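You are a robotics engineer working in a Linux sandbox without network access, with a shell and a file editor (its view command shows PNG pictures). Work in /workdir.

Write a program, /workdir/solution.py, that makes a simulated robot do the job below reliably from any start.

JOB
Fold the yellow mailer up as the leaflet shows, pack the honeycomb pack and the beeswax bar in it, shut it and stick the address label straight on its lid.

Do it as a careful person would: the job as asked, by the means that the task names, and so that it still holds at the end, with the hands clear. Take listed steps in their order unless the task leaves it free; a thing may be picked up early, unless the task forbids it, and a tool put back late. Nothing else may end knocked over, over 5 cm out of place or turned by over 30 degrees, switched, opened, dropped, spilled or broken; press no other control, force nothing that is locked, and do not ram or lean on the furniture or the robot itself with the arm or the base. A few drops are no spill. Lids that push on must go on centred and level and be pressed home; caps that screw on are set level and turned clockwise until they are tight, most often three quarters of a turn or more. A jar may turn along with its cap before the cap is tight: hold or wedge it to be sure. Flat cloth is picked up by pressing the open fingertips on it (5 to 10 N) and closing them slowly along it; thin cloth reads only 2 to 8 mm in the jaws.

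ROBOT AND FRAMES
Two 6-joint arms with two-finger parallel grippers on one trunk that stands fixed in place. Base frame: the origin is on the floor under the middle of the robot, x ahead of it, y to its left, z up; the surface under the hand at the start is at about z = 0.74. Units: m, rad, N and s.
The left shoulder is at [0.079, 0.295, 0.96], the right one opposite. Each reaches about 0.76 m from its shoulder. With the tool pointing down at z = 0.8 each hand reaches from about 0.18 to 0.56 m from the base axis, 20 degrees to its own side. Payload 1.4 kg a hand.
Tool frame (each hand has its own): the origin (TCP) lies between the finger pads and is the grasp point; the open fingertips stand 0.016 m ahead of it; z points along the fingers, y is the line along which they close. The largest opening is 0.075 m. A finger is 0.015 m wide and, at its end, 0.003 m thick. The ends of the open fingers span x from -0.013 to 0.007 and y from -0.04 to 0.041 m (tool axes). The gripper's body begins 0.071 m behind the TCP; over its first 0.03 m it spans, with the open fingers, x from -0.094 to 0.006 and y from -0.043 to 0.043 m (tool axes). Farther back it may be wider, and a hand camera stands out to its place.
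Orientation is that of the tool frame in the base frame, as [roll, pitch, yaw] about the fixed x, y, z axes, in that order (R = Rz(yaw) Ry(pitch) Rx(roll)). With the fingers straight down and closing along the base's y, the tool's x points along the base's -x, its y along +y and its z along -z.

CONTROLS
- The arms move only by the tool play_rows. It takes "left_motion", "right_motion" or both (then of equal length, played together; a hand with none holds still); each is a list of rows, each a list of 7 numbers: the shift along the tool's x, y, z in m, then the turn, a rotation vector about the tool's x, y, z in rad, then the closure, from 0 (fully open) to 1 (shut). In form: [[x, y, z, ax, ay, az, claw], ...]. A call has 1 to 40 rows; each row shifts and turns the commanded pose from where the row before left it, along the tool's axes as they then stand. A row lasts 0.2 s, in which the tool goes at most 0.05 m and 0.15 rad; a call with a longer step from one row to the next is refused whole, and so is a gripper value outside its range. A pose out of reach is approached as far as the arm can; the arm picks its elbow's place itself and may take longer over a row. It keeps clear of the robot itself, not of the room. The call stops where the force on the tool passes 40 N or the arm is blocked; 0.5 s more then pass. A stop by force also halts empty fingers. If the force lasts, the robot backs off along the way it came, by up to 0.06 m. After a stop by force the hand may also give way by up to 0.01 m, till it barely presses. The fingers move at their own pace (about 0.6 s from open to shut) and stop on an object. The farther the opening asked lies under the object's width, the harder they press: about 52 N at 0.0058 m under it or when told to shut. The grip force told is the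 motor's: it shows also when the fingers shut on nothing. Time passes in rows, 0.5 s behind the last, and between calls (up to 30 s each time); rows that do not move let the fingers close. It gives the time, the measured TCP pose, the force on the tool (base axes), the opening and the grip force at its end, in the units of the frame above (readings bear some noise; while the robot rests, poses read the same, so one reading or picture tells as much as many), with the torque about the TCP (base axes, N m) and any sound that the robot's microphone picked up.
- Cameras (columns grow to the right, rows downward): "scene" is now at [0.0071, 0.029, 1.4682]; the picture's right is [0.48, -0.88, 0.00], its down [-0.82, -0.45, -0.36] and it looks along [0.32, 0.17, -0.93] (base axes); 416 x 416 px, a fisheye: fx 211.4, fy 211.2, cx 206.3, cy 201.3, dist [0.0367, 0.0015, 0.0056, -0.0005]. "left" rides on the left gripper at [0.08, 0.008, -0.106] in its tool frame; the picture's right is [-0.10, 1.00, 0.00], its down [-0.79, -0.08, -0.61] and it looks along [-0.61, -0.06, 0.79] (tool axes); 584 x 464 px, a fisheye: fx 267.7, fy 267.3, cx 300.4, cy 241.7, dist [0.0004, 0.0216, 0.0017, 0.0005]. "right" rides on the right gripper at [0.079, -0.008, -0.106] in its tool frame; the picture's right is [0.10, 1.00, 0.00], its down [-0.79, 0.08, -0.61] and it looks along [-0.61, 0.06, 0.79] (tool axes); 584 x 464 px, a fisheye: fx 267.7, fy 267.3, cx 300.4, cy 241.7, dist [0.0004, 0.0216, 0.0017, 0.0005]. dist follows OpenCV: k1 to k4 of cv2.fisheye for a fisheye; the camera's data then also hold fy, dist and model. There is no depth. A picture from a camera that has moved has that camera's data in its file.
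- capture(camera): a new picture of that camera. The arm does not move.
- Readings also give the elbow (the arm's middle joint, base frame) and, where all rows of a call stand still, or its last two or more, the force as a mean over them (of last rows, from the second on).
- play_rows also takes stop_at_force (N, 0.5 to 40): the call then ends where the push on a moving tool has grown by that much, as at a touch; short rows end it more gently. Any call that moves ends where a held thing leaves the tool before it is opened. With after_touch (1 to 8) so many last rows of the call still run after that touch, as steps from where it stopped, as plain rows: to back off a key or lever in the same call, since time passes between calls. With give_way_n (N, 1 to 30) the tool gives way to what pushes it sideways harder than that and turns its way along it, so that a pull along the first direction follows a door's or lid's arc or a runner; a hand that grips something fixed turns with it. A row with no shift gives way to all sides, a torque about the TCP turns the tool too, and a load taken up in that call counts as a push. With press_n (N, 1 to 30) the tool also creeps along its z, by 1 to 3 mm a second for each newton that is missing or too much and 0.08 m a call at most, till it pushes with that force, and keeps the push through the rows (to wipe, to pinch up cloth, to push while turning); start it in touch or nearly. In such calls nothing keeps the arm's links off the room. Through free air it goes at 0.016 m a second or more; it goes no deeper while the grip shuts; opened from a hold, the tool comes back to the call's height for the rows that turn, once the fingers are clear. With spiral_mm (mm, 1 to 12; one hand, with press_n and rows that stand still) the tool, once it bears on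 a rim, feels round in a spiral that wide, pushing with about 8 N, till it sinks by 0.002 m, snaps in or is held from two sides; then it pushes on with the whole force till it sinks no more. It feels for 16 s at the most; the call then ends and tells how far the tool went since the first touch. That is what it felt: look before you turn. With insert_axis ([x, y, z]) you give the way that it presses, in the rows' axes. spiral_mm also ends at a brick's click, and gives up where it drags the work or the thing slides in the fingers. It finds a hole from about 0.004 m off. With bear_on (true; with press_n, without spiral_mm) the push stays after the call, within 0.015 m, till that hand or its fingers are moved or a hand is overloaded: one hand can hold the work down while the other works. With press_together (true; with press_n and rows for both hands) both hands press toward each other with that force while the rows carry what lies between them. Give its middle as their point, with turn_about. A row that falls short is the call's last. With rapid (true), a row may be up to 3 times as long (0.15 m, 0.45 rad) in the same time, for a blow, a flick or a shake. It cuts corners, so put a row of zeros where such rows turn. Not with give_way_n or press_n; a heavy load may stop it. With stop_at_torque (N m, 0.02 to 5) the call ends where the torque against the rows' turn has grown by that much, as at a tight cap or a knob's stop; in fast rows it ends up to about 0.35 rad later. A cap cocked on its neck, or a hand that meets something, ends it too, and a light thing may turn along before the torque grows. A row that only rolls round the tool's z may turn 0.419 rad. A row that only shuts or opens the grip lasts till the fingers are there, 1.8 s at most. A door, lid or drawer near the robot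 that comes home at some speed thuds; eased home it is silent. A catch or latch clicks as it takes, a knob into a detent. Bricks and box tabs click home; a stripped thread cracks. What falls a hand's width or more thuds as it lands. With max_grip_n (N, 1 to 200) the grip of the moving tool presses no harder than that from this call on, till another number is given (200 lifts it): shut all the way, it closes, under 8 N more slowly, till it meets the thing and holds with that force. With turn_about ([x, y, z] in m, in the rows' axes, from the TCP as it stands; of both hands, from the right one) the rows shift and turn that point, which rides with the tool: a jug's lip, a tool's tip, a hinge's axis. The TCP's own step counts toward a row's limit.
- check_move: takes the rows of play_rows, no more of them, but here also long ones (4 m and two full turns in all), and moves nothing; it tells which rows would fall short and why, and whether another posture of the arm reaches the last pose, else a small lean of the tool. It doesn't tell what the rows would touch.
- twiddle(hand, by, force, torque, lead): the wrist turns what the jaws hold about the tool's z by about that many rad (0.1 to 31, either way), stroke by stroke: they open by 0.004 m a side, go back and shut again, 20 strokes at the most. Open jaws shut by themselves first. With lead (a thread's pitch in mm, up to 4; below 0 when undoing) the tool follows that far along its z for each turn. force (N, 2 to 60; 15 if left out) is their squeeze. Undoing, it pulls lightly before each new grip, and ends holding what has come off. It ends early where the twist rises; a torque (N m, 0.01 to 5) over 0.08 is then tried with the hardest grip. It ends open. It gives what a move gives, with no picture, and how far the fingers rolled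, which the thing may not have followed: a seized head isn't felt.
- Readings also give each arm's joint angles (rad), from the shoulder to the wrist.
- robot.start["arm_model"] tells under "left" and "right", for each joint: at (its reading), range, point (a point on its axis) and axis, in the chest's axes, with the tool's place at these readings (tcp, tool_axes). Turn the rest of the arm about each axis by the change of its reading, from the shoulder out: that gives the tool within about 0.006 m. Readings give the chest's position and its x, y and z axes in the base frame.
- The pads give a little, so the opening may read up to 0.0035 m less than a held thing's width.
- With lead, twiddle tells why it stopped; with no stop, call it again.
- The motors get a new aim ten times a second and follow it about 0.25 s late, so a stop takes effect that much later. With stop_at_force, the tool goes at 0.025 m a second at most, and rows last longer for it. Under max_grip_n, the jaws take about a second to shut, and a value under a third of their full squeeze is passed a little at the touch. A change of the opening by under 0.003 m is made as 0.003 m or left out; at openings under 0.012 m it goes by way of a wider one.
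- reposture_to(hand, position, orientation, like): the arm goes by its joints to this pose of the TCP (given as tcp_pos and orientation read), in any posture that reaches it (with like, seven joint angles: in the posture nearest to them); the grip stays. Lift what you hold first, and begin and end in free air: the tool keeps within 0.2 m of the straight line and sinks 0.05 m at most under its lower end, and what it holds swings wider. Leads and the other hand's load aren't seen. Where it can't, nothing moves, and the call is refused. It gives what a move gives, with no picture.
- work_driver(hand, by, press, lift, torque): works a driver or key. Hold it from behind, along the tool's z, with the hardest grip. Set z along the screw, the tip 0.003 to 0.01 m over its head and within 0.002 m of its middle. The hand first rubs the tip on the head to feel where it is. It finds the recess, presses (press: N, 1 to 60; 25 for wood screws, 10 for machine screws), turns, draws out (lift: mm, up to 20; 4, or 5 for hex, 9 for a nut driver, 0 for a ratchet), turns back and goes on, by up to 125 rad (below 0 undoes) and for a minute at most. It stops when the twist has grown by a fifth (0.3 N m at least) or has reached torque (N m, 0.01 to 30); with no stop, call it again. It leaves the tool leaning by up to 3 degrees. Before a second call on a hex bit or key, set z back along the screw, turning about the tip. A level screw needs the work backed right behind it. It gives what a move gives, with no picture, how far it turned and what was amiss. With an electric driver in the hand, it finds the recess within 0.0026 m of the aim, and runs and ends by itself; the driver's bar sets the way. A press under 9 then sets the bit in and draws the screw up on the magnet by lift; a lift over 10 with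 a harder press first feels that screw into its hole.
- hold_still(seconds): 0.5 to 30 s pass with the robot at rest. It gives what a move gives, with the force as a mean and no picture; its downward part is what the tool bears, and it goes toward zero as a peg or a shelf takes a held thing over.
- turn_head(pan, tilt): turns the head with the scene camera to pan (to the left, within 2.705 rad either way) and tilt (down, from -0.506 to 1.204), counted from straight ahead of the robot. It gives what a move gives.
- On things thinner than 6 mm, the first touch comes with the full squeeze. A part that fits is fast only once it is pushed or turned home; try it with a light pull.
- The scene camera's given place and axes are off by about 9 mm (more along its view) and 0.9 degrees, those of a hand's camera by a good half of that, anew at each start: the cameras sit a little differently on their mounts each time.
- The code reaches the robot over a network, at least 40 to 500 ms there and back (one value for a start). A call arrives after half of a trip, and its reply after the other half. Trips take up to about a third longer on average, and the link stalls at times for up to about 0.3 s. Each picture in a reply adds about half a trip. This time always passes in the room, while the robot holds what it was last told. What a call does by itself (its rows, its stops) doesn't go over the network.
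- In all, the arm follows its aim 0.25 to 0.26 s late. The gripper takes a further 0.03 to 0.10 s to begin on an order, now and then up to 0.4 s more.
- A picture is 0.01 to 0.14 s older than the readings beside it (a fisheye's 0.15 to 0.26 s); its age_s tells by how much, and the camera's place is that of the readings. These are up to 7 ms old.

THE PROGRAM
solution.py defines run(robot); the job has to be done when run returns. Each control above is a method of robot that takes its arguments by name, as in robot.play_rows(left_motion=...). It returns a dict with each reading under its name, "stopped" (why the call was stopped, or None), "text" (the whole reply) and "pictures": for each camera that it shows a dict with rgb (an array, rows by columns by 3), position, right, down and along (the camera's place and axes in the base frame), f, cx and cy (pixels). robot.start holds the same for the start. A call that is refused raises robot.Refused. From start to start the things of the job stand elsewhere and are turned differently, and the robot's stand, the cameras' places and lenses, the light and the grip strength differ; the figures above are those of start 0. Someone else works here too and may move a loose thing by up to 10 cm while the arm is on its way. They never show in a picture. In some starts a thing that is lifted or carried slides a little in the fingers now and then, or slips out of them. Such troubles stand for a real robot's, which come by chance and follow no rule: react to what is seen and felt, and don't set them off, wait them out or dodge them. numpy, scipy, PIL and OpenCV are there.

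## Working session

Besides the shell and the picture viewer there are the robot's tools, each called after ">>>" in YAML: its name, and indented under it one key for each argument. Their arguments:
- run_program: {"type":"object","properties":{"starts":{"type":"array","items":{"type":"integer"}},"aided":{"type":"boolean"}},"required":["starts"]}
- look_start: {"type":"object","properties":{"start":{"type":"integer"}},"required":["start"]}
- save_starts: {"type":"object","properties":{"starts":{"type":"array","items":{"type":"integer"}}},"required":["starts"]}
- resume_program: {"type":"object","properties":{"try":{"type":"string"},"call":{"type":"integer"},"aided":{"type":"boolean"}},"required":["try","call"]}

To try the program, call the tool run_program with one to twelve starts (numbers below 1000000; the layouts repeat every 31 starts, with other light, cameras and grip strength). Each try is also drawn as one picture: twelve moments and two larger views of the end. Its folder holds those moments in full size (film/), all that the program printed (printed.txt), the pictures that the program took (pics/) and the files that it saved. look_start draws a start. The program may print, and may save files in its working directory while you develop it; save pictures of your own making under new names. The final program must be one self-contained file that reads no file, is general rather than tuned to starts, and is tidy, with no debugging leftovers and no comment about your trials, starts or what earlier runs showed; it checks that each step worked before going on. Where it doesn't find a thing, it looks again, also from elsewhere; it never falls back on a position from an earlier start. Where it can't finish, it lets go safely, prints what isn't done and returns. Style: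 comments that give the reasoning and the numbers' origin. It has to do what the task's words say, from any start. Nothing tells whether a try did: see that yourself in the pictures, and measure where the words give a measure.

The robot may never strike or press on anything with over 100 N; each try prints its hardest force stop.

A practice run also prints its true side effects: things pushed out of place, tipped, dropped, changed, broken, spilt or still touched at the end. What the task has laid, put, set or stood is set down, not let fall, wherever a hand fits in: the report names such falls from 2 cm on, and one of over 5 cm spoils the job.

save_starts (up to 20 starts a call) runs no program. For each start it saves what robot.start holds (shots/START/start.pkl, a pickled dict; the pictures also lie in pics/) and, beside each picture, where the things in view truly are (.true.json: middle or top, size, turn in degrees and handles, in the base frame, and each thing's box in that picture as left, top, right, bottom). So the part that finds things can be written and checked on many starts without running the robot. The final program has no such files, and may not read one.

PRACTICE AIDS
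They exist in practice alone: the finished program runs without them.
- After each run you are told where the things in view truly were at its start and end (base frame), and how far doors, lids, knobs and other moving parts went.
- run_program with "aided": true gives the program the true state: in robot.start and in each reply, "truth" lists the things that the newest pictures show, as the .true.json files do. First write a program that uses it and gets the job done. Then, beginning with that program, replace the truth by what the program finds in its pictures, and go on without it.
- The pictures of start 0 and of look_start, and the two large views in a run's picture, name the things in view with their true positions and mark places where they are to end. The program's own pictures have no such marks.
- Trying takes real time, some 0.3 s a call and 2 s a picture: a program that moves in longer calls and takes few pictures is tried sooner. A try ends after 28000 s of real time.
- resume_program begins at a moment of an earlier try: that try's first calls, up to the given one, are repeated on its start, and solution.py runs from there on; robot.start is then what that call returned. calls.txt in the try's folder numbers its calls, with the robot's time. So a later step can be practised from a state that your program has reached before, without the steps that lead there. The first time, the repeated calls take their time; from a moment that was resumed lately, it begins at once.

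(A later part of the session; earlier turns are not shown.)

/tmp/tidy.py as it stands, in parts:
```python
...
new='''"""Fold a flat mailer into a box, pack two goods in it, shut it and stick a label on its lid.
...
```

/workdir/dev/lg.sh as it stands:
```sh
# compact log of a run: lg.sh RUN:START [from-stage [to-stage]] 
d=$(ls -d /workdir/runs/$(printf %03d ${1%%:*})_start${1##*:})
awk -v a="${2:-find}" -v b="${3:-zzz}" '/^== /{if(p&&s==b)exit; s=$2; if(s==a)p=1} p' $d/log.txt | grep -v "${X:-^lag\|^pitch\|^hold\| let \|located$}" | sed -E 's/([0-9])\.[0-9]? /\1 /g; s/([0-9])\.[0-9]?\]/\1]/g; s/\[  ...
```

>>> run_program:
  starts: [2006,1030,1023,1027,2005,1018,3141,1010]
  aided: true

```text
start 2006: the program ran to its end; ended at 865 s after 348 calls; force stops 1, the hardest at 40 N; side effects: none; picture: runs/079_start2006/film.png
truly, at the start (base frame, m): yellow mailer middle [0.352, 0.092, 0.741], turned -83.0 degrees; honeycomb pack middle [0.294, 0.4, 0.753], turned -153.0 degrees; yellow mailer inside top [0.356, 0.092, 0.743], turned -83.0 degrees; beeswax bar middle [0.447, 0.405, 0.75], turned 180.0 degrees; address label middle [0.337, -0.225, 0.815], turned -120.0 degrees; yellow mailer right front ear middle [0.28, -0.039, 0.741], turned to -0.0 degrees (shut 90.0, open 0.0); yellow mailer left inner wall middle [0.33, 0.282, 0.741], turned to 0.0 degrees (shut 90.0, open 0.0); yellow mailer left wall top middle [0.334, 0.25, 0.741], turned to 0.0 degrees (shut 90.0, open 0.0); yellow mailer front wall middle [0.265, 0.082, 0.741], turned to 0.0 degrees (shut 90.0, open 0.0); yellow mailer left front ear middle [0.252, 0.202, 0.741], turned to -0.0 degrees (shut 90.0, open 0.0); yellow mailer left outer wall middle [0.337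, 0.218, 0.741], turned to -0.0 degrees (shut 90.0, open 0.0); yellow mailer right outer wall middle [0.366, -0.035, 0.741], turned to -0.0 degrees (shut 90.0, open 0.0); yellow mailer right wall top middle [0.37, -0.067, 0.741], turned to 0.0 degrees (shut 90.0, open 0.0); yellow mailer right inner wall middle [0.374, -0.099, 0.741], turned to 0.0 degrees (shut 90.0, open 0.0); yellow mailer left back ear middle [0.424, 0.222, 0.741], turned to 0.0 degrees (shut 90.0, open 0.0); yellow mailer right back ear middle [0.452, -0.019, 0.741], turned to 0.0 degrees (shut 90.0, open 0.0)
truly, at the end (base frame, m): yellow mailer middle [0.397, 0.181, 0.741], turned -91.0 degrees; honeycomb pack middle [0.294, 0.4, 0.753], turned -153.0 degrees; yellow mailer inside top [0.401, 0.181, 0.743], turned -91.0 degrees; beeswax bar middle [0.447, 0.405, 0.75], turned 180.0 degrees; address label middle [0.337, -0.225, 0.815], turned -120.0 degrees; yellow mailer left wall top middle [0.398, 0.277, 0.8], turned to 82.9 degrees (shut 90.0, open 0.0); yellow mailer left front ear middle [0.365, 0.277, 0.77], turned to 89.5 degrees (shut 90.0, open 0.0); yellow mailer left lid wing middle [0.459, 0.289, 0.858], turned to 0.1 degrees (shut 90.0, open 0.0); yellow mailer left outer wall middle [0.398, 0.28, 0.771], turned to 89.6 degrees (shut 90.0, open 0.0); yellow mailer left inner wall middle [0.398, 0.273, 0.772], turned to 96.4 degrees (shut 90.0, open 0.0); label feeder middle [0.374, -0.247, 0.777], turned -120.0 degrees; yellow mailer left back ear middle [0.432, 0.276, 0.77], turned to 89.5 degrees (shut 90.0, open 0.0); yellow mailer front wall middle [0.337, 0.182, 0.77], turned to 89.0 degrees (shut 90.0, open 0.0); yellow mailer tuck flap middle [0.458, 0.18, 0.94], turned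 to -0.0 degrees (shut 90.0, open 0.0); fuel cartridge middle [0.43, -0.85, 0.805], turned -90.0 degrees; yellow mailer lid middle [0.457, 0.18, 0.857], turned to 0.4 degrees (shut 90.0, open 0.0)
truly, parts that move: yellow mailer right front ear turns from 90 (shut) to 0 (open) degrees: -0 at the start, -24.8 to 156.6 on the way, 89.5 at the end; yellow mailer left inner wall turns from 90 (shut) to 0 (open) degrees: 0 at the start, 0 to 108.8 on the way, 96.4 at the end; yellow mailer left wall top turns from 90 (shut) to 0 (open) degrees: 0 at the start, -0.2 to 98.3 on the way, 82.9 at the end; yellow mailer front wall turns from 90 (shut) to 0 (open) degrees: 0 at the start, 0 to 145.2 on the way, 89 at the end; yellow mailer left front ear turns from 90 (shut) to 0 (open) degrees: -0 at the start, -24.8 to 154.3 on the way, 89.5 at the end; yellow mailer left outer wall turns from 90 (shut) to 0 (open) degrees: -0 at the start, -0 to 90.4 on the way, 89.6 at the end; yellow mailer right outer wall turns from 90 (shut) to 0 (open) degrees: -0 at the start, -0 to 90.4 on the way, 89.5 at the end; yellow mailer right wall top turns from 90 (shut) to 0 (open) degrees: 0 at the start, -0.7 to 99.4 on the way, 83.2 at the end

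start 1030: the program ran to its end; ended at 907 s after 379 calls; force stops 0; side effects: none; picture: runs/079_start1030/film.png
truly, at the start (base frame, m): yellow mailer middle [0.447, 0.04, 0.741], turned -18.0 degrees; honeycomb pack middle [0.546, 0.441, 0.753], turned 32.0 degrees; yellow mailer inside top [0.448, 0.044, 0.743], turned -18.0 degrees; beeswax bar middle [0.297, 0.311, 0.75], turned -65.0 degrees; address label middle [0.345, -0.26, 0.815], turned -75.0 degrees; yellow mailer left lid wing middle [0.398, 0.24, 0.741], turned to 0.0 degrees (shut 90.0, open 0.0); yellow mailer left back ear middle [0.358, 0.159, 0.741], turned to 0.0 degrees (shut 90.0, open 0.0); yellow mailer left front ear middle [0.306, -0.006, 0.741], turned to -0.0 degrees (shut 90.0, open 0.0); yellow mailer left inner wall middle [0.265, 0.098, 0.741], turned to 0.0 degrees (shut 90.0, open 0.0); yellow mailer left wall top middle [0.295, 0.089, 0.741], turned to 0.0 degrees (shut 90.0, open 0.0); yellow mailer left outer wall middle [0.326, 0.079, 0.741], turned to -0.0 degrees (shut 90.0, open 0.0); yellow mailer lid middle [0.5, 0.206, 0.741], turned to -0.0 degrees (shut 90.0, open 0.0); yellow mailer back wall middle [0.474, 0.124, 0.741], turned to -0.0 degrees (shut 90.0, open 0.0); yellow mailer front wall middle [0.421, -0.044, 0.741], turned to 0.0 degrees (shut 90.0, open 0.0); yellow mailer tuck flap middle [0.526, 0.285, 0.741], turned to -0.0 degrees (shut 90.0, open 0.0); label feeder middle [0.386, -0.249, 0.777], turned -75.0 degrees
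truly, at the end (base frame, m): yellow mailer middle [0.411, 0.163, 0.741], turned -89.0 degrees; honeycomb pack middle [0.546, 0.441, 0.753], turned 32.0 degrees; yellow mailer inside top [0.415, 0.163, 0.743], turned -89.0 degrees; beeswax bar middle [0.361, 0.403, 0.75], turned 19.0 degrees; address label middle [0.345, -0.26, 0.815], turned -75.0 degrees; yellow mailer left wall top middle [0.409, 0.258, 0.8], turned to 82.1 degrees (shut 90.0, open 0.0); yellow mailer left front ear middle [0.376, 0.257, 0.77], turned to 89.5 degrees (shut 90.0, open 0.0); yellow mailer left lid wing middle [0.47, 0.272, 0.858], turned to 0.2 degrees (shut 90.0, open 0.0); label feeder middle [0.386, -0.249, 0.777], turned -75.0 degrees; yellow mailer left outer wall middle [0.409, 0.261, 0.771], turned to 89.6 degrees (shut 90.0, open 0.0); yellow mailer left inner wall middle [0.409, 0.254, 0.772], turned to 97.2 degrees (shut 90.0, open 0.0); yellow mailer left back ear middle [0.443, 0.258, 0.77], turned to 89.5 degrees (shut 90.0, open 0.0); yellow mailer front wall middle [0.351, 0.162, 0.77], turned to 89.0 degrees (shut 90.0, open 0.0); yellow mailer tuck flap middle [0.473, 0.163, 0.94], turned to 0.1 degrees (shut 90.0, open 0.0)
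truly, parts that move: yellow mailer left lid wing turns from 90 (shut) to 0 (open) degrees: 0 at the start, 0 to 0.4 on the way, 0.2 at the end; yellow mailer left back ear turns from 90 (shut) to 0 (open) degrees: 0 at the start, 0 to 152.7 on the way, 89.5 at the end; yellow mailer left front ear turns from 90 (shut) to 0 (open) degrees: -0 at the start, -24.8 to 155.1 on the way, 89.5 at the end; yellow mailer left inner wall turns from 90 (shut) to 0 (open) degrees: 0 at the start, 0 to 107.6 on the way, 97.2 at the end; yellow mailer left wall top turns from 90 (shut) to 0 (open) degrees: 0 at the start, 0 to 98.2 on the way, 82.1 at the end; yellow mailer left outer wall turns from 90 (shut) to 0 (open) degrees: -0 at the start, -0 to 90.4 on the way, 89.6 at the end; yellow mailer lid turns from 90 (shut) to 0 (open) degrees: -0 at the start, -0 to 0.5 on the way, 0.2 at the end; yellow mailer back wall turns from 90 (shut) to 0 (open) degrees: -0 at the start, -0.3 to 89.5 on the way, 88.9 at the end

start 1023: the program ran to its end; ended at 817 s after 362 calls; force stops 0; side effects: none; picture: runs/079_start1023/film.png
truly, at the start (base frame, m): yellow mailer middle [0.403, 0.11, 0.741], turned 177.0 degrees; honeycomb pack middle [0.457, 0.314, 0.753], turned 162.0 degrees; yellow mailer inside top [0.403, 0.106, 0.743], turned 177.0 degrees; beeswax bar middle [0.412, 0.455, 0.75], turned 39.0 degrees; address label middle [0.436, -0.333, 0.815], turned -115.0 degrees; yellow mailer right lid wing middle [0.287, -0.06, 0.741], turned to 0.0 degrees (shut 90.0, open 0.0); yellow mailer right back ear middle [0.278, 0.029, 0.741], turned to 0.0 degrees (shut 90.0, open 0.0); yellow mailer lid middle [0.395, -0.064, 0.741], turned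 to -0.0 degrees (shut 90.0, open 0.0); yellow mailer back wall middle [0.399, 0.022, 0.741], turned to -0.0 degrees (shut 90.0, open 0.0); yellow mailer right outer wall middle [0.276, 0.116, 0.741], turned to -0.0 degrees (shut 90.0, open 0.0); yellow mailer right wall top middle [0.244, 0.117, 0.741], turned to -0.0 degrees (shut 90.0, open 0.0); yellow mailer right inner wall middle [0.212, 0.119, 0.741], turned to -0.0 degrees (shut 90.0, open 0.0); yellow mailer right front ear middle [0.287, 0.202, 0.741], turned to -0.0 degrees (shut 90.0, open 0.0); yellow mailer tuck flap middle [0.391, -0.147, 0.741], turned to -0.0 degrees (shut 90.0, open 0.0); yellow mailer front wall middle [0.407, 0.198, 0.741], turned to 0.0 degrees (shut 90.0, open 0.0); yellow mailer left lid wing middle [0.503, -0.071, 0.741], turned to 0.0 degrees (shut 90.0, open 0.0)
truly, at the end (base frame, m): yellow mailer middle [0.376, 0.061, 0.741], turned -89.0 degrees; honeycomb pack middle [0.457, 0.314, 0.753], turned 162.0 degrees; yellow mailer inside top [0.38, 0.061, 0.743], turned -89.0 degrees; beeswax bar middle [0.412, 0.455, 0.75], turned 39.0 degrees; address label middle [0.436, -0.333, 0.815], turned -115.0 degrees; label feeder middle [0.475, -0.351, 0.777], turned -115.0 degrees; yellow mailer left lid wing middle [0.433, 0.17, 0.858], turned to 0.3 degrees (shut 90.0, open 0.0); yellow mailer left wall top middle [0.374, 0.156, 0.8], turned to 82.4 degrees (shut 90.0, open 0.0); yellow mailer left front ear middle [0.341, 0.155, 0.77], turned to 89.5 degrees (shut 90.0, open 0.0); suction nozzle middle [0.4, 0.866, 0.765], turned -90.0 degrees
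truly, parts that move: yellow mailer right lid wing turns from 90 (shut) to 0 (open) degrees: 0 at the start, 0 to 0.4 on the way, 0.3 at the end; yellow mailer right back ear turns from 90 (shut) to 0 (open) degrees: 0 at the start, 0 to 154.6 on the way, 89.5 at the end; yellow mailer lid turns from 90 (shut) to 0 (open) degrees: -0 at the start, -0 to 0.1 on the way, 0.1 at the end; yellow mailer back wall turns from 90 (shut) to 0 (open) degrees: -0 at the start, -0.1 to 90.4 on the way, 89.9 at the end; yellow mailer right outer wall turns from 90 (shut) to 0 (open) degrees: -0 at the start, -0 to 90.5 on the way, 89.6 at the end; yellow mailer right wall top turns from 90 (shut) to 0 (open) degrees: -0 at the start, -0.3 to 99.3 on the way, 80.8 at the end; yellow mailer right inner wall turns from 90 (shut) to 0 (open) degrees: -0 at the start, -0 to 105.2 on the way, 98.4 at the end; yellow mailer right front ear turns from 90 (shut) to 0 (open) degrees: -0 at the start, -25.4 to 155.3 on the way, 89.5 at the end

start 1027: the program ran to its end; ended at 753 s after 352 calls; force stops 1, the hardest at 40 N; side effects: none; picture: runs/079_start1027/film.png
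truly, at the start (base frame, m): yellow mailer middle [0.395, -0.03, 0.741], turned -84.0 degrees; honeycomb pack middle [0.286, 0.279, 0.753], turned -176.0 degrees; yellow mailer inside top [0.399, -0.03, 0.743], turned -84.0 degrees; beeswax bar middle [0.433, 0.297, 0.75], turned 156.0 degrees; address label middle [0.427, -0.411, 0.815], turned -71.0 degrees; yellow mailer left inner wall middle [0.376, 0.161, 0.741], turned to 0.0 degrees (shut 90.0, open 0.0); yellow mailer left wall top middle [0.379, 0.129, 0.741], turned to 0.0 degrees (shut 90.0, open 0.0); yellow mailer left outer wall middle [0.382, 0.097, 0.741], turned to -0.0 degrees (shut 90.0, open 0.0); yellow mailer left front ear middle [0.297, 0.082, 0.741], turned to -0.0 degrees (shut 90.0, open 0.0); yellow mailer left back ear middle [0.469, 0.099, 0.741], turned to 0.0 degrees (shut 90.0, open 0.0); yellow mailer right front ear middle [0.321, -0.159, 0.741], turned to -0.0 degrees (shut 90.0, open 0.0); yellow mailer right outer wall middle [0.408, -0.157, 0.741], turned to -0.0 degrees (shut 90.0, open 0.0); yellow mailer front wall middle [0.308, -0.039, 0.741], turned to 0.0 degrees (shut 90.0, open 0.0); yellow mailer right wall top middle [0.411, -0.189, 0.741], turned to 0.0 degrees (shut 90.0, open 0.0); yellow mailer right inner wall middle [0.415, -0.221, 0.741], turned to 0.0 degrees (shut 90.0, open 0.0); yellow mailer left lid wing middle [0.559, 0.096, 0.741], turned to 0.0 degrees (shut 90.0, open 0.0)
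truly, at the end (base frame, m): yellow mailer middle [0.38, 0.017, 0.741], turned -89.0 degrees; honeycomb pack middle [0.286, 0.279, 0.753], turned -176.0 degrees; yellow mailer inside top [0.384, 0.017, 0.743], turned -89.0 degrees; beeswax bar middle [0.433, 0.297, 0.75], turned 156.0 degrees; address label middle [0.427, -0.411, 0.815], turned -71.0 degrees; label feeder middle [0.467, -0.397, 0.777], turned -71.0 degrees; suction nozzle middle [0.4, 0.766, 0.765], turned -90.0 degrees
truly, parts that move: yellow mailer left inner wall turns from 90 (shut) to 0 (open) degrees: 0 at the start, 0 to 111.9 on the way, 97.1 at the end; yellow mailer left wall top turns from 90 (shut) to 0 (open) degrees: 0 at the start, -0.1 to 99 on the way, 82.2 at the end; yellow mailer left outer wall turns from 90 (shut) to 0 (open) degrees: -0 at the start, -0 to 90.5 on the way, 89.6 at the end; yellow mailer left front ear turns from 90 (shut) to 0 (open) degrees: -0 at the start, -14.1 to 155.6 on the way, 89.5 at the end; yellow mailer left back ear turns from 90 (shut) to 0 (open) degrees: 0 at the start, 0 to 151.6 on the way, 89.5 at the end; yellow mailer right front ear turns from 90 (shut) to 0 (open) degrees: -0 at the start, -14.1 to 155.6 on the way, 89.5 at the end; yellow mailer right outer wall turns from 90 (shut) to 0 (open) degrees: -0 at the start, -0 to 90.5 on the way, 89.6 at the end; yellow mailer front wall turns from 90 (shut) to 0 (open) degrees: 0 at the start, 0 to 141.5 on the way, 89.1 at the end

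start 2005: the program ran to its end; ended at 229 s after 84 calls; force stops 0; side effects: none; picture: runs/079_start2005/film.png
truly, at the start (base frame, m): yellow mailer middle [0.435, -0.075, 0.741], turned -101.0 degrees; honeycomb pack middle [0.483, 0.292, 0.753], turned -90.0 degrees; yellow mailer inside top [0.438, -0.076, 0.743], turned -101.0 degrees; beeswax bar middle [0.278, 0.114, 0.75], turned -138.0 degrees; address label middle [0.519, -0.328, 0.815], turned -96.0 degrees; yellow mailer right front ear middle [0.327, -0.178, 0.741], turned to -0.0 degrees (shut 90.0, open 0.0); yellow mailer right outer wall middle [0.411, -0.2, 0.741], turned to -0.0 degrees (shut 90.0, open 0.0); yellow mailer left front ear middle [0.371, 0.06, 0.741], turned to -0.0 degrees (shut 90.0, open 0.0); yellow mailer right wall top middle [0.405, -0.232, 0.741], turned to 0.0 degrees (shut 90.0, open 0.0); yellow mailer right inner wall middle [0.399, -0.263, 0.741], turned to 0.0 degrees (shut 90.0, open 0.0); yellow mailer front wall middle [0.348, -0.059, 0.741], turned to 0.0 degrees (shut 90.0, open 0.0); yellow mailer right back ear middle [0.498, -0.21, 0.741], turned to 0.0 degrees (shut 90.0, open 0.0); yellow mailer left wall top middle [0.464, 0.082, 0.741], turned to 0.0 degrees (shut 90.0, open 0.0); yellow mailer left outer wall middle [0.458, 0.05, 0.741], turned to -0.0 degrees (shut 90.0, open 0.0); yellow mailer left inner wall middle [0.47, 0.113, 0.741], turned to 0.0 degrees (shut 90.0, open 0.0); yellow mailer back wall middle [0.521, -0.091, 0.741], turned to -0.0 degrees (shut 90.0, open 0.0)
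truly, at the end (base frame, m): yellow mailer middle [0.435, -0.075, 0.741], turned -101.0 degrees; honeycomb pack middle [0.483, 0.292, 0.753], turned -90.0 degrees; yellow mailer inside top [0.438, -0.076, 0.743], turned -101.0 degrees; beeswax bar middle [0.254, 0.036, 0.75], turned -135.0 degrees; address label middle [0.519, -0.328, 0.815], turned -96.0 degrees; yellow mailer right inner wall middle [0.399, -0.263, 0.741], turned to 0.0 degrees (shut 90.0, open 0.0); suction nozzle middle [0.4, 0.816, 0.765], turned -90.0 degrees; yellow mailer right wall top middle [0.405, -0.232, 0.741], turned to 0.0 degrees (shut 90.0, open 0.0); yellow mailer right front ear middle [0.327, -0.178, 0.741], turned to -0.0 degrees (shut 90.0, open 0.0); yellow mailer right outer wall middle [0.411, -0.2, 0.741], turned to -0.0 degrees (shut 90.0, open 0.0); label feeder middle [0.562, -0.332, 0.777], turned -96.0 degrees
truly, parts that move: yellow mailer right front ear turns from 90 (shut) to 0 (open) degrees: -0 at the start, -0 to -0 on the way, -0 at the end; yellow mailer right outer wall turns from 90 (shut) to 0 (open) degrees: -0 at the start, -0 to -0 on the way, -0 at the end; yellow mailer left front ear turns from 90 (shut) to 0 (open) degrees: -0 at the start, -0 to -0 on the way, -0 at the end; yellow mailer right wall top turns from 90 (shut) to 0 (open) degrees: 0 at the start, 0 to 0 on the way, 0 at the end; yellow mailer right inner wall turns from 90 (shut) to 0 (open) degrees: 0 at the start, 0 to 0 on the way, 0 at the end; yellow mailer front wall turns from 90 (shut) to 0 (open) degrees: 0 at the start, 0 to 0 on the way, 0 at the end; yellow mailer right back ear turns from 90 (shut) to 0 (open) degrees: 0 at the start, 0 to 0 on the way, 0 at the end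; yellow mailer left wall top turns from 90 (shut) to 0 (open) degrees: 0 at the start, 0 to 0 on the way, 0 at the end

start 1018: the program ran to its end; ended at 715 s after 331 calls; force stops 0; side effects: none; picture: runs/079_start1018/film.png
truly, at the start (base frame, m): yellow mailer middle [0.36, 0.024, 0.741], turned -74.0 degrees; honeycomb pack middle [0.358, 0.409, 0.753], turned 36.0 degrees; yellow mailer inside top [0.363, 0.026, 0.743], turned -74.0 degrees; beeswax bar middle [0.3, 0.302, 0.75], turned 164.0 degrees; address label middle [0.316, -0.281, 0.815], turned -102.0 degrees; yellow mailer front wall middle [0.275, 0.0, 0.741], turned to 0.0 degrees (shut 90.0, open 0.0); yellow mailer right front ear middle [0.31, -0.116, 0.741], turned to -0.0 degrees (shut 90.0, open 0.0); yellow mailer left inner wall middle [0.306, 0.208, 0.741], turned to 0.0 degrees (shut 90.0, open 0.0); yellow mailer left wall top middle [0.315, 0.178, 0.741], turned to 0.0 degrees (shut 90.0, open 0.0); yellow mailer right outer wall middle [0.395, -0.098, 0.741], turned to -0.0 degrees (shut 90.0, open 0.0); yellow mailer left outer wall middle [0.324, 0.147, 0.741], turned to -0.0 degrees (shut 90.0, open 0.0); yellow mailer left front ear middle [0.242, 0.116, 0.741], turned to -0.0 degrees (shut 90.0, open 0.0); yellow mailer left back ear middle [0.409, 0.165, 0.741], turned to 0.0 degrees (shut 90.0, open 0.0); yellow mailer right wall top middle [0.404, -0.129, 0.741], turned to 0.0 degrees (shut 90.0, open 0.0); yellow mailer back wall middle [0.444, 0.049, 0.741], turned to -0.0 degrees (shut 90.0, open 0.0); yellow mailer right inner wall middle [0.413, -0.16, 0.741], turned to 0.0 degrees (shut 90.0, open 0.0)
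truly, at the end (base frame, m): yellow mailer middle [0.422, 0.124, 0.741], turned -91.0 degrees; honeycomb pack middle [0.358, 0.409, 0.753], turned 36.0 degrees; yellow mailer inside top [0.426, 0.124, 0.743], turned -91.0 degrees; beeswax bar middle [0.3, 0.302, 0.75], turned 164.0 degrees; address label middle [0.316, -0.281, 0.815], turned -102.0 degrees; label feeder middle [0.358, -0.29, 0.777], turned -102.0 degrees; yellow mailer left front ear middle [0.391, 0.22, 0.77], turned to 89.5 degrees (shut 90.0, open 0.0); yellow mailer left wall top middle [0.424, 0.22, 0.8], turned to 83.5 degrees (shut 90.0, open 0.0); yellow mailer left lid wing middle [0.484, 0.231, 0.858], turned to 0.1 degrees (shut 90.0, open 0.0); yellow mailer left outer wall middle [0.424, 0.223, 0.771], turned to 89.5 degrees (shut 90.0, open 0.0); yellow mailer left inner wall middle [0.424, 0.216, 0.772], turned to 95.7 degrees (shut 90.0, open 0.0); yellow mailer left back ear middle [0.457, 0.219, 0.769], turned to 89.5 degrees (shut 90.0, open 0.0)
truly, parts that move: yellow mailer front wall turns from 90 (shut) to 0 (open) degrees: 0 at the start, 0 to 144.7 on the way, 89 at the end; yellow mailer right front ear turns from 90 (shut) to 0 (open) degrees: -0 at the start, -23.2 to 154.8 on the way, 89.5 at the end; yellow mailer left inner wall turns from 90 (shut) to 0 (open) degrees: 0 at the start, 0 to 110.9 on the way, 95.7 at the end; yellow mailer left wall top turns from 90 (shut) to 0 (open) degrees: 0 at the start, -0.1 to 98.9 on the way, 83.5 at the end; yellow mailer right outer wall turns from 90 (shut) to 0 (open) degrees: -0 at the start, -0 to 90.4 on the way, 89.6 at the end; yellow mailer left outer wall turns from 90 (shut) to 0 (open) degrees: -0 at the start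, -0 to 90.4 on the way, 89.5 at the end; yellow mailer left front ear turns from 90 (shut) to 0 (open) degrees: -0 at the start, -23.2 to 155.2 on the way, 89.5 at the end; yellow mailer left back ear turns from 90 (shut) to 0 (open) degrees: 0 at the start, 0 to 150.9 on the way, 89.5 at the end

start 3141: the program ran to its end; ended at 733 s after 336 calls; force stops 0; side effects: none; picture: runs/079_start3141/film.png
truly, at the start (base frame, m): yellow mailer middle [0.377, 0.179, 0.741], turned -81.0 degrees; honeycomb pack middle [0.388, 0.483, 0.753], turned -52.0 degrees; yellow mailer inside top [0.381, 0.18, 0.743], turned -81.0 degrees; beeswax bar middle [0.497, 0.451, 0.75], turned 52.0 degrees; address label middle [0.386, -0.244, 0.815], turned -74.0 degrees; yellow mailer right front ear middle [0.311, 0.045, 0.741], turned to -0.0 degrees (shut 90.0, open 0.0); yellow mailer right outer wall middle [0.398, 0.053, 0.741], turned to -0.0 degrees (shut 90.0, open 0.0); yellow mailer right wall top middle [0.403, 0.021, 0.741], turned to 0.0 degrees (shut 90.0, open 0.0); yellow mailer right inner wall middle [0.408, -0.01, 0.741], turned to 0.0 degrees (shut 90.0, open 0.0); yellow mailer front wall middle [0.291, 0.165, 0.741], turned to 0.0 degrees (shut 90.0, open 0.0); yellow mailer right back ear middle [0.482, 0.073, 0.741], turned to 0.0 degrees (shut 90.0, open 0.0); yellow mailer back wall middle [0.464, 0.193, 0.741], turned to -0.0 degrees (shut 90.0, open 0.0); yellow mailer left front ear middle [0.272, 0.284, 0.741], turned to -0.0 degrees (shut 90.0, open 0.0); label feeder middle [0.427, -0.233, 0.777], turned -74.0 degrees; yellow mailer left inner wall middle [0.347, 0.368, 0.741], turned to 0.0 degrees (shut 90.0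, open 0.0); yellow mailer left outer wall middle [0.357, 0.305, 0.741], turned to -0.0 degrees (shut 90.0, open 0.0)
truly, at the end (base frame, m): yellow mailer middle [0.406, 0.18, 0.741], turned -90.0 degrees; honeycomb pack middle [0.388, 0.483, 0.753], turned -52.0 degrees; yellow mailer inside top [0.41, 0.18, 0.743], turned -90.0 degrees; beeswax bar middle [0.497, 0.451, 0.75], turned 52.0 degrees; address label middle [0.386, -0.244, 0.815], turned -74.0 degrees; yellow mailer left front ear middle [0.373, 0.276, 0.77], turned to 89.5 degrees (shut 90.0, open 0.0); yellow mailer left wall top middle [0.406, 0.276, 0.8], turned to 82.2 degrees (shut 90.0, open 0.0); yellow mailer left lid wing middle [0.466, 0.288, 0.858], turned to 0.2 degrees (shut 90.0, open 0.0); yellow mailer left outer wall middle [0.406, 0.279, 0.771], turned to 89.6 degrees (shut 90.0, open 0.0); yellow mailer left inner wall middle [0.406, 0.272, 0.772], turned to 97.0 degrees (shut 90.0, open 0.0); yellow mailer left back ear middle [0.439, 0.275, 0.769], turned to 89.5 degrees (shut 90.0, open 0.0); label feeder middle [0.427, -0.233, 0.777], turned -74.0 degrees; yellow mailer front wall middle [0.346, 0.181, 0.77], turned to 89.0 degrees (shut 90.0, open 0.0); yellow mailer tuck flap middle [0.466, 0.18, 0.94], turned to -0.0 degrees (shut 90.0, open 0.0)
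truly, parts that move: yellow mailer right front ear turns from 90 (shut) to 0 (open) degrees: -0 at the start, -26.7 to 156.1 on the way, 89.5 at the end; yellow mailer right outer wall turns from 90 (shut) to 0 (open) degrees: -0 at the start, -0.1 to 90.4 on the way, 89.6 at the end; yellow mailer right wall top turns from 90 (shut) to 0 (open) degrees: 0 at the start, -0.3 to 99.2 on the way, 82.9 at the end; yellow mailer right inner wall turns from 90 (shut) to 0 (open) degrees: 0 at the start, -0.8 to 110.3 on the way, 96.3 at the end; yellow mailer front wall turns from 90 (shut) to 0 (open) degrees: 0 at the start, 0 to 145.9 on the way, 89 at the end; yellow mailer right back ear turns from 90 (shut) to 0 (open) degrees: 0 at the start, 0 to 151.9 on the way, 89.5 at the end; yellow mailer back wall turns from 90 (shut) to 0 (open) degrees: -0 at the start, -1.5 to 89.7 on the way, 89.5 at the end; yellow mailer left front ear turns from 90 (shut) to 0 (open) degrees: -0 at the start, -26.7 to 155.2 on the way, 89.5 at the end

start 1010: the program ran to its end; ended at 777 s after 345 calls; force stops 0; side effects: none; picture: runs/079_start1010/film.png
truly, at the start (base frame, m): yellow mailer middle [0.406, 0.16, 0.741], turned 176.0 degrees; honeycomb pack middle [0.415, 0.564, 0.753], turned 133.0 degrees; yellow mailer inside top [0.405, 0.156, 0.743], turned 176.0 degrees; beeswax bar middle [0.582, 0.432, 0.75], turned -21.0 degrees; address label middle [0.368, -0.269, 0.815], turned -56.0 degrees; yellow mailer right lid wing middle [0.286, -0.009, 0.741], turned to 0.0 degrees (shut 90.0, open 0.0); yellow mailer right back ear middle [0.279, 0.081, 0.741], turned to 0.0 degrees (shut 90.0, open 0.0); yellow mailer lid middle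 [0.395, -0.014, 0.741], turned to -0.0 degrees (shut 90.0, open 0.0); yellow mailer tuck flap middle [0.389, -0.097, 0.741], turned to -0.0 degrees (shut 90.0, open 0.0); yellow mailer right front ear middle [0.29, 0.254, 0.741], turned to -0.0 degrees (shut 90.0, open 0.0); yellow mailer back wall middle [0.4, 0.072, 0.741], turned to -0.0 degrees (shut 90.0, open 0.0); yellow mailer right wall top middle [0.246, 0.17, 0.741], turned to -0.0 degrees (shut 90.0, open 0.0); yellow mailer right outer wall middle [0.278, 0.168, 0.741], turned to -0.0 degrees (shut 90.0, open 0.0); yellow mailer right inner wall middle [0.214, 0.172, 0.741], turned to -0.0 degrees (shut 90.0, open 0.0); yellow mailer front wall middle [0.411, 0.247, 0.741], turned to 0.0 degrees (shut 90.0, open 0.0); yellow mailer left lid wing middle [0.503, -0.022, 0.741], turned to 0.0 degrees (shut 90.0, open 0.0)
truly, at the end (base frame, m): yellow mailer middle [0.436, 0.176, 0.741], turned -89.0 degrees; honeycomb pack middle [0.415, 0.564, 0.753], turned 133.0 degrees; yellow mailer inside top [0.44, 0.176, 0.743], turned -89.0 degrees; beeswax bar middle [0.582, 0.432, 0.75], turned -21.0 degrees; address label middle [0.368, -0.269, 0.815], turned -56.0 degrees; yellow mailer left wall top middle [0.435, 0.271, 0.8], turned to 82.8 degrees (shut 90.0, open 0.0); yellow mailer left front ear middle [0.401, 0.27, 0.77], turned to 89.5 degrees (shut 90.0, open 0.0); yellow mailer left lid wing middle [0.496, 0.285, 0.858], turned to 0.1 degrees (shut 90.0, open 0.0); yellow mailer left outer wall middle [0.435, 0.274, 0.771], turned to 89.6 degrees (shut 90.0, open 0.0); yellow mailer left inner wall middle [0.435, 0.267, 0.772], turned to 96.4 degrees (shut 90.0, open 0.0); label feeder middle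 [0.404, -0.245, 0.777], turned -56.0 degrees; yellow mailer left back ear middle [0.468, 0.271, 0.77], turned to 89.5 degrees (shut 90.0, open 0.0); yellow mailer front wall middle [0.376, 0.175, 0.77], turned to 89.1 degrees (shut 90.0, open 0.0); yellow mailer tuck flap middle [0.499, 0.176, 0.94], turned to 0.1 degrees (shut 90.0, open 0.0); yellow mailer lid middle [0.497, 0.176, 0.857], turned to -0.2 degrees (shut 90.0, open 0.0); fuel cartridge middle [0.48, -0.85, 0.805], turned -90.0 degrees
truly, parts that move: yellow mailer right lid wing turns from 90 (shut) to 0 (open) degrees: 0 at the start, 0 to 0.2 on the way, 0.2 at the end; yellow mailer right back ear turns from 90 (shut) to 0 (open) degrees: 0 at the start, 0 to 153.5 on the way, 89.5 at the end; yellow mailer lid turns from 90 (shut) to 0 (open) degrees: -0 at the start, -0.3 to -0 on the way, -0.2 at the end; yellow mailer tuck flap turns from 90 (shut) to 0 (open) degrees: -0 at the start, -0 to 0.1 on the way, 0.1 at the end; yellow mailer right front ear turns from 90 (shut) to 0 (open) degrees: -0 at the start, -25 to 155.5 on the way, 89.5 at the end; yellow mailer back wall turns from 90 (shut) to 0 (open) degrees: -0 at the start, -0 to 88.9 on the way, 88.9 at the end; yellow mailer right wall top turns from 90 (shut) to 0 (open) degrees: -0 at the start, -0.9 to 99.1 on the way, 80.6 at the end; yellow mailer right outer wall turns from 90 (shut) to 0 (open) degrees: -0 at the start, -0 to 90.4 on the way, 89.6 at the end
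```

```bash
cd /workdir/dev; cp old/75/solution_final.py ../solution.py; for d in ../runs/079_*; do echo $(basename $d) $(grep -cE "RETRY|FAILED" $d/log.txt) $(tail -1 $d/log.txt); awk '/^== /{s=$2} / cracked /{match($0,/lag\[ *-?[0-9.]+/); v=substr($0,RSTART+4,RLENGTH-4)+0; if(s~/^l/)v=-v; a=$0; sub(/.*\]/,"",a); gsub(/ w[0-9.]+ g[0-9]+| M\([^)]*\)/,"",a); printf "  %s %.0f%s;",s,v,a} / wiped /{a=$0; sub(/.*\]/,"",a); gsub(/ w[0-9.]+ g[0-9]+| M\([^)]*\)/,"",a); printf " wiped%s;",a} END{print ""}' $d/log.txt; done
```

```text
079_start1010 0 == DONE 776.8 345 851
  rbe -4 Rbe=44;  lbe -0 Lbe=39;  lr -0 Lt=35 Li=28; wiped Lt=82 Li=99;  rr -13;  rr 3 Ro=5 Rt=32 Ri=19; wiped; wiped Rt=81 Ri=100;
079_start1018 0 == DONE 714.4 331 796
  rbe -1 Rbe=39;  lbe -6 Lbe=45;  lr 3 Lo=4 Lt=31 Li=20; wiped Lt=82 Li=98;  rr -11;  rr 1 Ro=2 Rt=34 Ri=23; wiped Rt=82 Ri=99;
079_start1023 0 == DONE 816.9 362 894
  rbe -1 Rbe=39;  lbe -2 Lbe=39;  lr 3 Lo=2 Lt=31 Li=23; wiped Lbe=90 Lt=81 Li=100;  rr 1 Ro=3 Rt=34 Ri=23; wiped Rt=81 Ri=100;
079_start1027 1 == DONE 752.9 352 837
  rbe -0 Rbe=40;  lbe -5 Lbe=42;  lr -8 Lt=7 Li=4;  lr -6 Lo=14 Lt=28 Li=20;  lr -6 Lo=15 Lt=28 Li=19; wiped Lt=82 Li=99;  rr -7 Rt=7 Ri=5;  rr -4 Ro=12 Rt=29 Ri=22; wiped Rt=80 Ri=101;
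079_start1030 0 == DONE 906.2 379 950
  rbe -3 Rbe=46;  lbe -1 Lbe=38;  lr 4 Lo=2 Lt=29 Li=22; wiped Lt=81 Li=100;  rr -13;  rr -7 Rt=8 Ri=4;  rr -6 Ro=16 Rt=30 Ri=20; wiped Rt=82 Ri=99;
079_start2005 1

079_start2006 0 == DONE 864.4 348 912
  rbe -5 Rbe=46;  lbe -4 Lbe=41;  lr 5 Lo=6 Lt=28 Li=18; wiped Lt=81 Li=99;  rr -14;  rr -13;  rr -3 Rt=8; wiped Rt=84 Ri=97;
079_start3141 0 == DONE 732.6 336 822
  rbe -2 Rbe=42;  lbe -2 Lbe=39;  lr 2 Lo=4 Lt=30 Li=20; wiped Lt=81 Li=100;  rr -12;  rr 3 Ro=5 Rt=32 Ri=18; wiped Rt=83 Ri=97;
```

```bash
cd /workdir/dev; ./lg.sh 79:2005 find | grep -v "^lag" | cut -c1-170 | tail -32; for r in 1010 1018 1030 2006 3141 1023 1027; do echo $r $(awk '/^== /{s=$2} s=="rr"&&/ (touch r|pushed) /||s=="rr"&&/ touch r:/{print}' ../runs/079_start$r/log.txt | sed 's/ l:.*//; s/  */ /g; s/\[ /[/g; s/ \]/]/g' | awk '{z=$5; sub(/\]/,"",z); f=$11; sub(/\]/,"",f); printf "%s z%s F%s; ",$2,z,f}'); done; grep -h -B3 -A2 -iE "RETRY|force" ../runs/079_start1027/log.txt ../runs/079_start2006/log.txt | cut -c1-170 | head -30
```

```text
grip (40, 1)
 spot left bar (252,35,43) score0.63 found0.18 err(-0.9,4.3,-0.5)
Trying again: the bar is not where it was
 look (432,-84,-102) err(0.1,-0.1,0.1) found0.93 moved(-0,0,-0)
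 spot scene bar (253,32,43) score0.64 found0.81 err(0.1,0.9,-0.7)
grip (40, 1)
 spot left bar (243,26,43) score0.62 found0.23 err(-9.9,-4.6,-0.5)
Trying again: the bar is not where it was
 look (432,-84,-102) err(0.1,-0.2,0.1) found0.92 moved(-0,0,-0)
 spot scene bar (253,31,44) score0.65 found0.88 err(-0.0,0.8,-0.1)
grip (40, 1)
 spot left bar (243,26,44) score0.63 found0.19 err(-9.7,-4.3,-0.4)
Trying again: the bar is not where it was
 look (432,-84,-102) err(0.1,-0.1,0.1) found0.92 moved(-0,0,-0)
 spot scene bar (253,31,44) score0.65 found0.88 err(0.1,0.8,-0.0)
grip (40, 1)
 spot left bar (243,26,43) score0.62 found0.24 err(-9.8,-4.3,-0.7)
Trying again: the bar is not where it was
 look (432,-84,-102) err(0.0,-0.2,0.1) found0.92 moved(-0,0,-0)
 spot scene bar (253,31,44) score0.65 found0.81 err(0.1,0.8,0.1)
grip (40, 1)
 spot left bar (254,35,40) score0.61 found0.16 err(1.3,4.6,-4.3)
Trying again: the bar is not where it was
 look (432,-84,-102) err(0.1,-0.1,0.1) found0.92 moved(-0,0,-0)
 spot scene bar (253,31,44) score0.65 found0.88 err(0.1,0.9,0.4)
grip (40, 1)
 spot left bar (253,34,39) score0.61 found0.14 err(0.2,3.3,-4.5)
Trying again: the bar is not where it was
 look (432,-84,-102) err(0.0,-0.2,0.1) found0.92 moved(-0,0,-0)
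 spot scene bar (253,31,44) score0.64 found0.88 err(0.1,0.8,0.5)
FAILED Unfinished('the bar could not be moved')

1010 touch z-2. F8.8; pushed z0.6 F-0.7; touch z-2.1 F8.7; pushed z-0.1 F1.9; touch z-0.8 F8.6;
1018 touch z-0.8 F11.8; pushed z2.1 F1.; touch z-0.8 F10.2; pushed z1.3 F0.7; touch z0.9 F11.7;
1030 touch z-0.4 F9.3; pushed z2.8 F-0.6; touch z-0.2 F9.1; pushed z1.9 F0.5; touch z-0.1 F9.4; pushed z2.7 F1.6; touch z0.7 F11.1;
2006 touch z-1.9 F6.3; pushed z2.7 F0.9; touch z-1.9 F5.8; pushed z0.9 F0.6; touch z-1.7 F5.4; pushed z0.1 F0.3; touch z-1. F11.2;
3141 touch z-2.1 F9.7; pushed z0.7 F-1.; touch z-1.8 F9.1; pushed z0.1 F1.6; touch z-1.3 F12.7;
1023 touch z-0.7 F10.4; pushed z0.6 F2.9; touch z0.2 F16.8;
1027 touch z-0.4 F7.3; pushed z0.4 F2.1; touch z-0.6 F7.8; pushed z0.4 F5.1; touch z0.9 F11.3;
lag 1.8
118 touch r:[51.  28.4  0.8] lag[-4.   3.4  6.2] F[ 2.2 -1.7  9.9] w0.0 g39 M(-5,6,0)
119 press r:[55.9 22.9 -3.8] lag[ 0.9 -2.1 -3. ] F[-3.9  5.1 12. ] w0.0 g39 M(-5,6,0)
stopped: stopped in row 4 (right hand): the force on the tool passed its limit at 40 N (the readings are from after the stop); the commanded pose is now the measured one 
lag 2.4
  states [  5. -21.  -9.  -2.   0.]
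  look (391,-48,-91) err(0.7,0.2,0.3) found0.93 moved(-5,5,0)
RETRY a hand has met something in its way {'left back ear': 0.0}
hold [55.  25.   2.6] [ 0.4  0.  -0.9] [-0.7  0.7 -0.3]
lag 3.8
--
250 (178, 47) r:[181.2  -9.6  49.2] lag[3.2 4.4 2.2] F[ 2.7  0.8 -0.6] w0.0 g43 l:[-96.7 -19.8  33.1] lag[-1.7 -1.  -0.9] F[-3.4 -2.5 17.2] w9.0 g55 M(-2,1,0) Ro=3 Rt=44 
251 (79, 73) r:[ 74.4 -11.3  83.2] lag[-4.6  2.7 10.2] F[ 3.3 -2.4  2. ] l:[-96.6 -19.8  33.1] lag[-1.6 -1.  -0.9] F[-2.5 -1.6 16.5] w9.0 g55 M(-2,2,0) Ro=88 Rt=38 Ri=10
252 (73, 15) r:[69.9 -9.1 24.3] lag[-3.1  4.9  9.3] F[-0.3 -0.5  5. ] w27.1 g1 l:[-96.6 -19.7  33.1] lag[-1.6 -0.9 -0.9] F[-1.6 -1.7 15.9] w9.0 g55 M(-2,2,0) Ro=90 Rt=99 
stopped: stopped in row 5 (left hand): the force on the tool passed its limit at 40 N (the readings are from after the stop); the commanded pose is now the measured one [
257 shut r:[93.4 -9.8 18.3] lag[-1.1  4.2  8.3] F[-1.2  0.5 13.9] w8.5 g55 M(-1,3,0) Rfe=90 Rt=74 Ri=107
  >> heard: click, click
```

```bash
cd /workdir/dev; grep -v "^lag" ../runs/079_start2005/log.txt | sed 's/  */ /g; s/np.float64//g' | cut -c1-150 | sed -n 8,34p; cd ../runs/079_start2005; python3 - <<'EOF'
from PIL import Image
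import glob
l=sorted(glob.glob('pics/*_left.png'))[-1];s=sorted(glob.glob('pics/*_scene.png'))[-1]
W=Image.new('RGB',(1048,464));W.paste(Image.open(l),(0,0));W.paste(Image.open(s).crop((110,70,310,270)).resize((464,464),Image.LANCZOS),(584,0));W.save('/workdir/dev/v.png')
EOF
```

```text
 spot scene feeder (558,-344,83) score0.78 found1.00 err(3.6,-1.5,0.2)
 spot scene label (512,-340,84) score0.86 found1.00 err(0.7,-1.5,0.6)
 spot scene bar (279,110,40) score0.67 found1.00 err(0.1,1.4,-0.5)
 spot scene pack (491,287,87) score0.77 found1.00 err(4.4,4.8,-1.5)
stations [((0.385), (-0.03)), ((0.385), (-0.025)), ((0.39), (0.07))]
23 done
== bring 77.1 44 99
grip (0, -1)
 MOVED bar [0.2785, 0.1082, 0.75] -139.1 -> [0.253, 0.0306, 0.75] -136.1 0
 spot left bar (252,35,43) score0.72 found0.46 err(-1.4,4.0,-0.4)
Trying again: the bar is not where it was
 look (432,-84,-102) err(0.1,-0.2,0.1) found0.92 moved(-0,0,-0)
 spot scene bar (253,32,44) score0.64 found0.88 err(0.1,0.9,-0.1)
 spot scene bar (253,31,44) score0.64 found0.88 err(0.1,0.9,0.2)
grip (40, 1)
 spot left bar (248,30,44) score0.63 found0.19 err(-5.2,-0.4,-0.1)
Trying again: the bar is not where it was
 look (432,-84,-102) err(0.1,-0.1,0.1) found0.92 moved(-0,0,-0)
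 spot scene bar (253,31,44) score0.65 found0.81 err(0.0,0.8,0.2)
grip (40, 1)
 spot left bar (254,35,40) score0.61 found0.13 err(1.0,4.6,-4.4)
Trying again: the bar is not where it was
 look (432,-84,-102) err(0.0,-0.1,0.1) found0.93 moved(-0,0,-0)
 spot scene bar (253,31,44) score0.64 found0.88 err(0.1,0.8,0.2)
grip (40, 1)
 spot left bar (241,24,43) score0.60 found0.20 err(-11.9,-6.1,-0.7)
Trying again: the bar is not where it was
```

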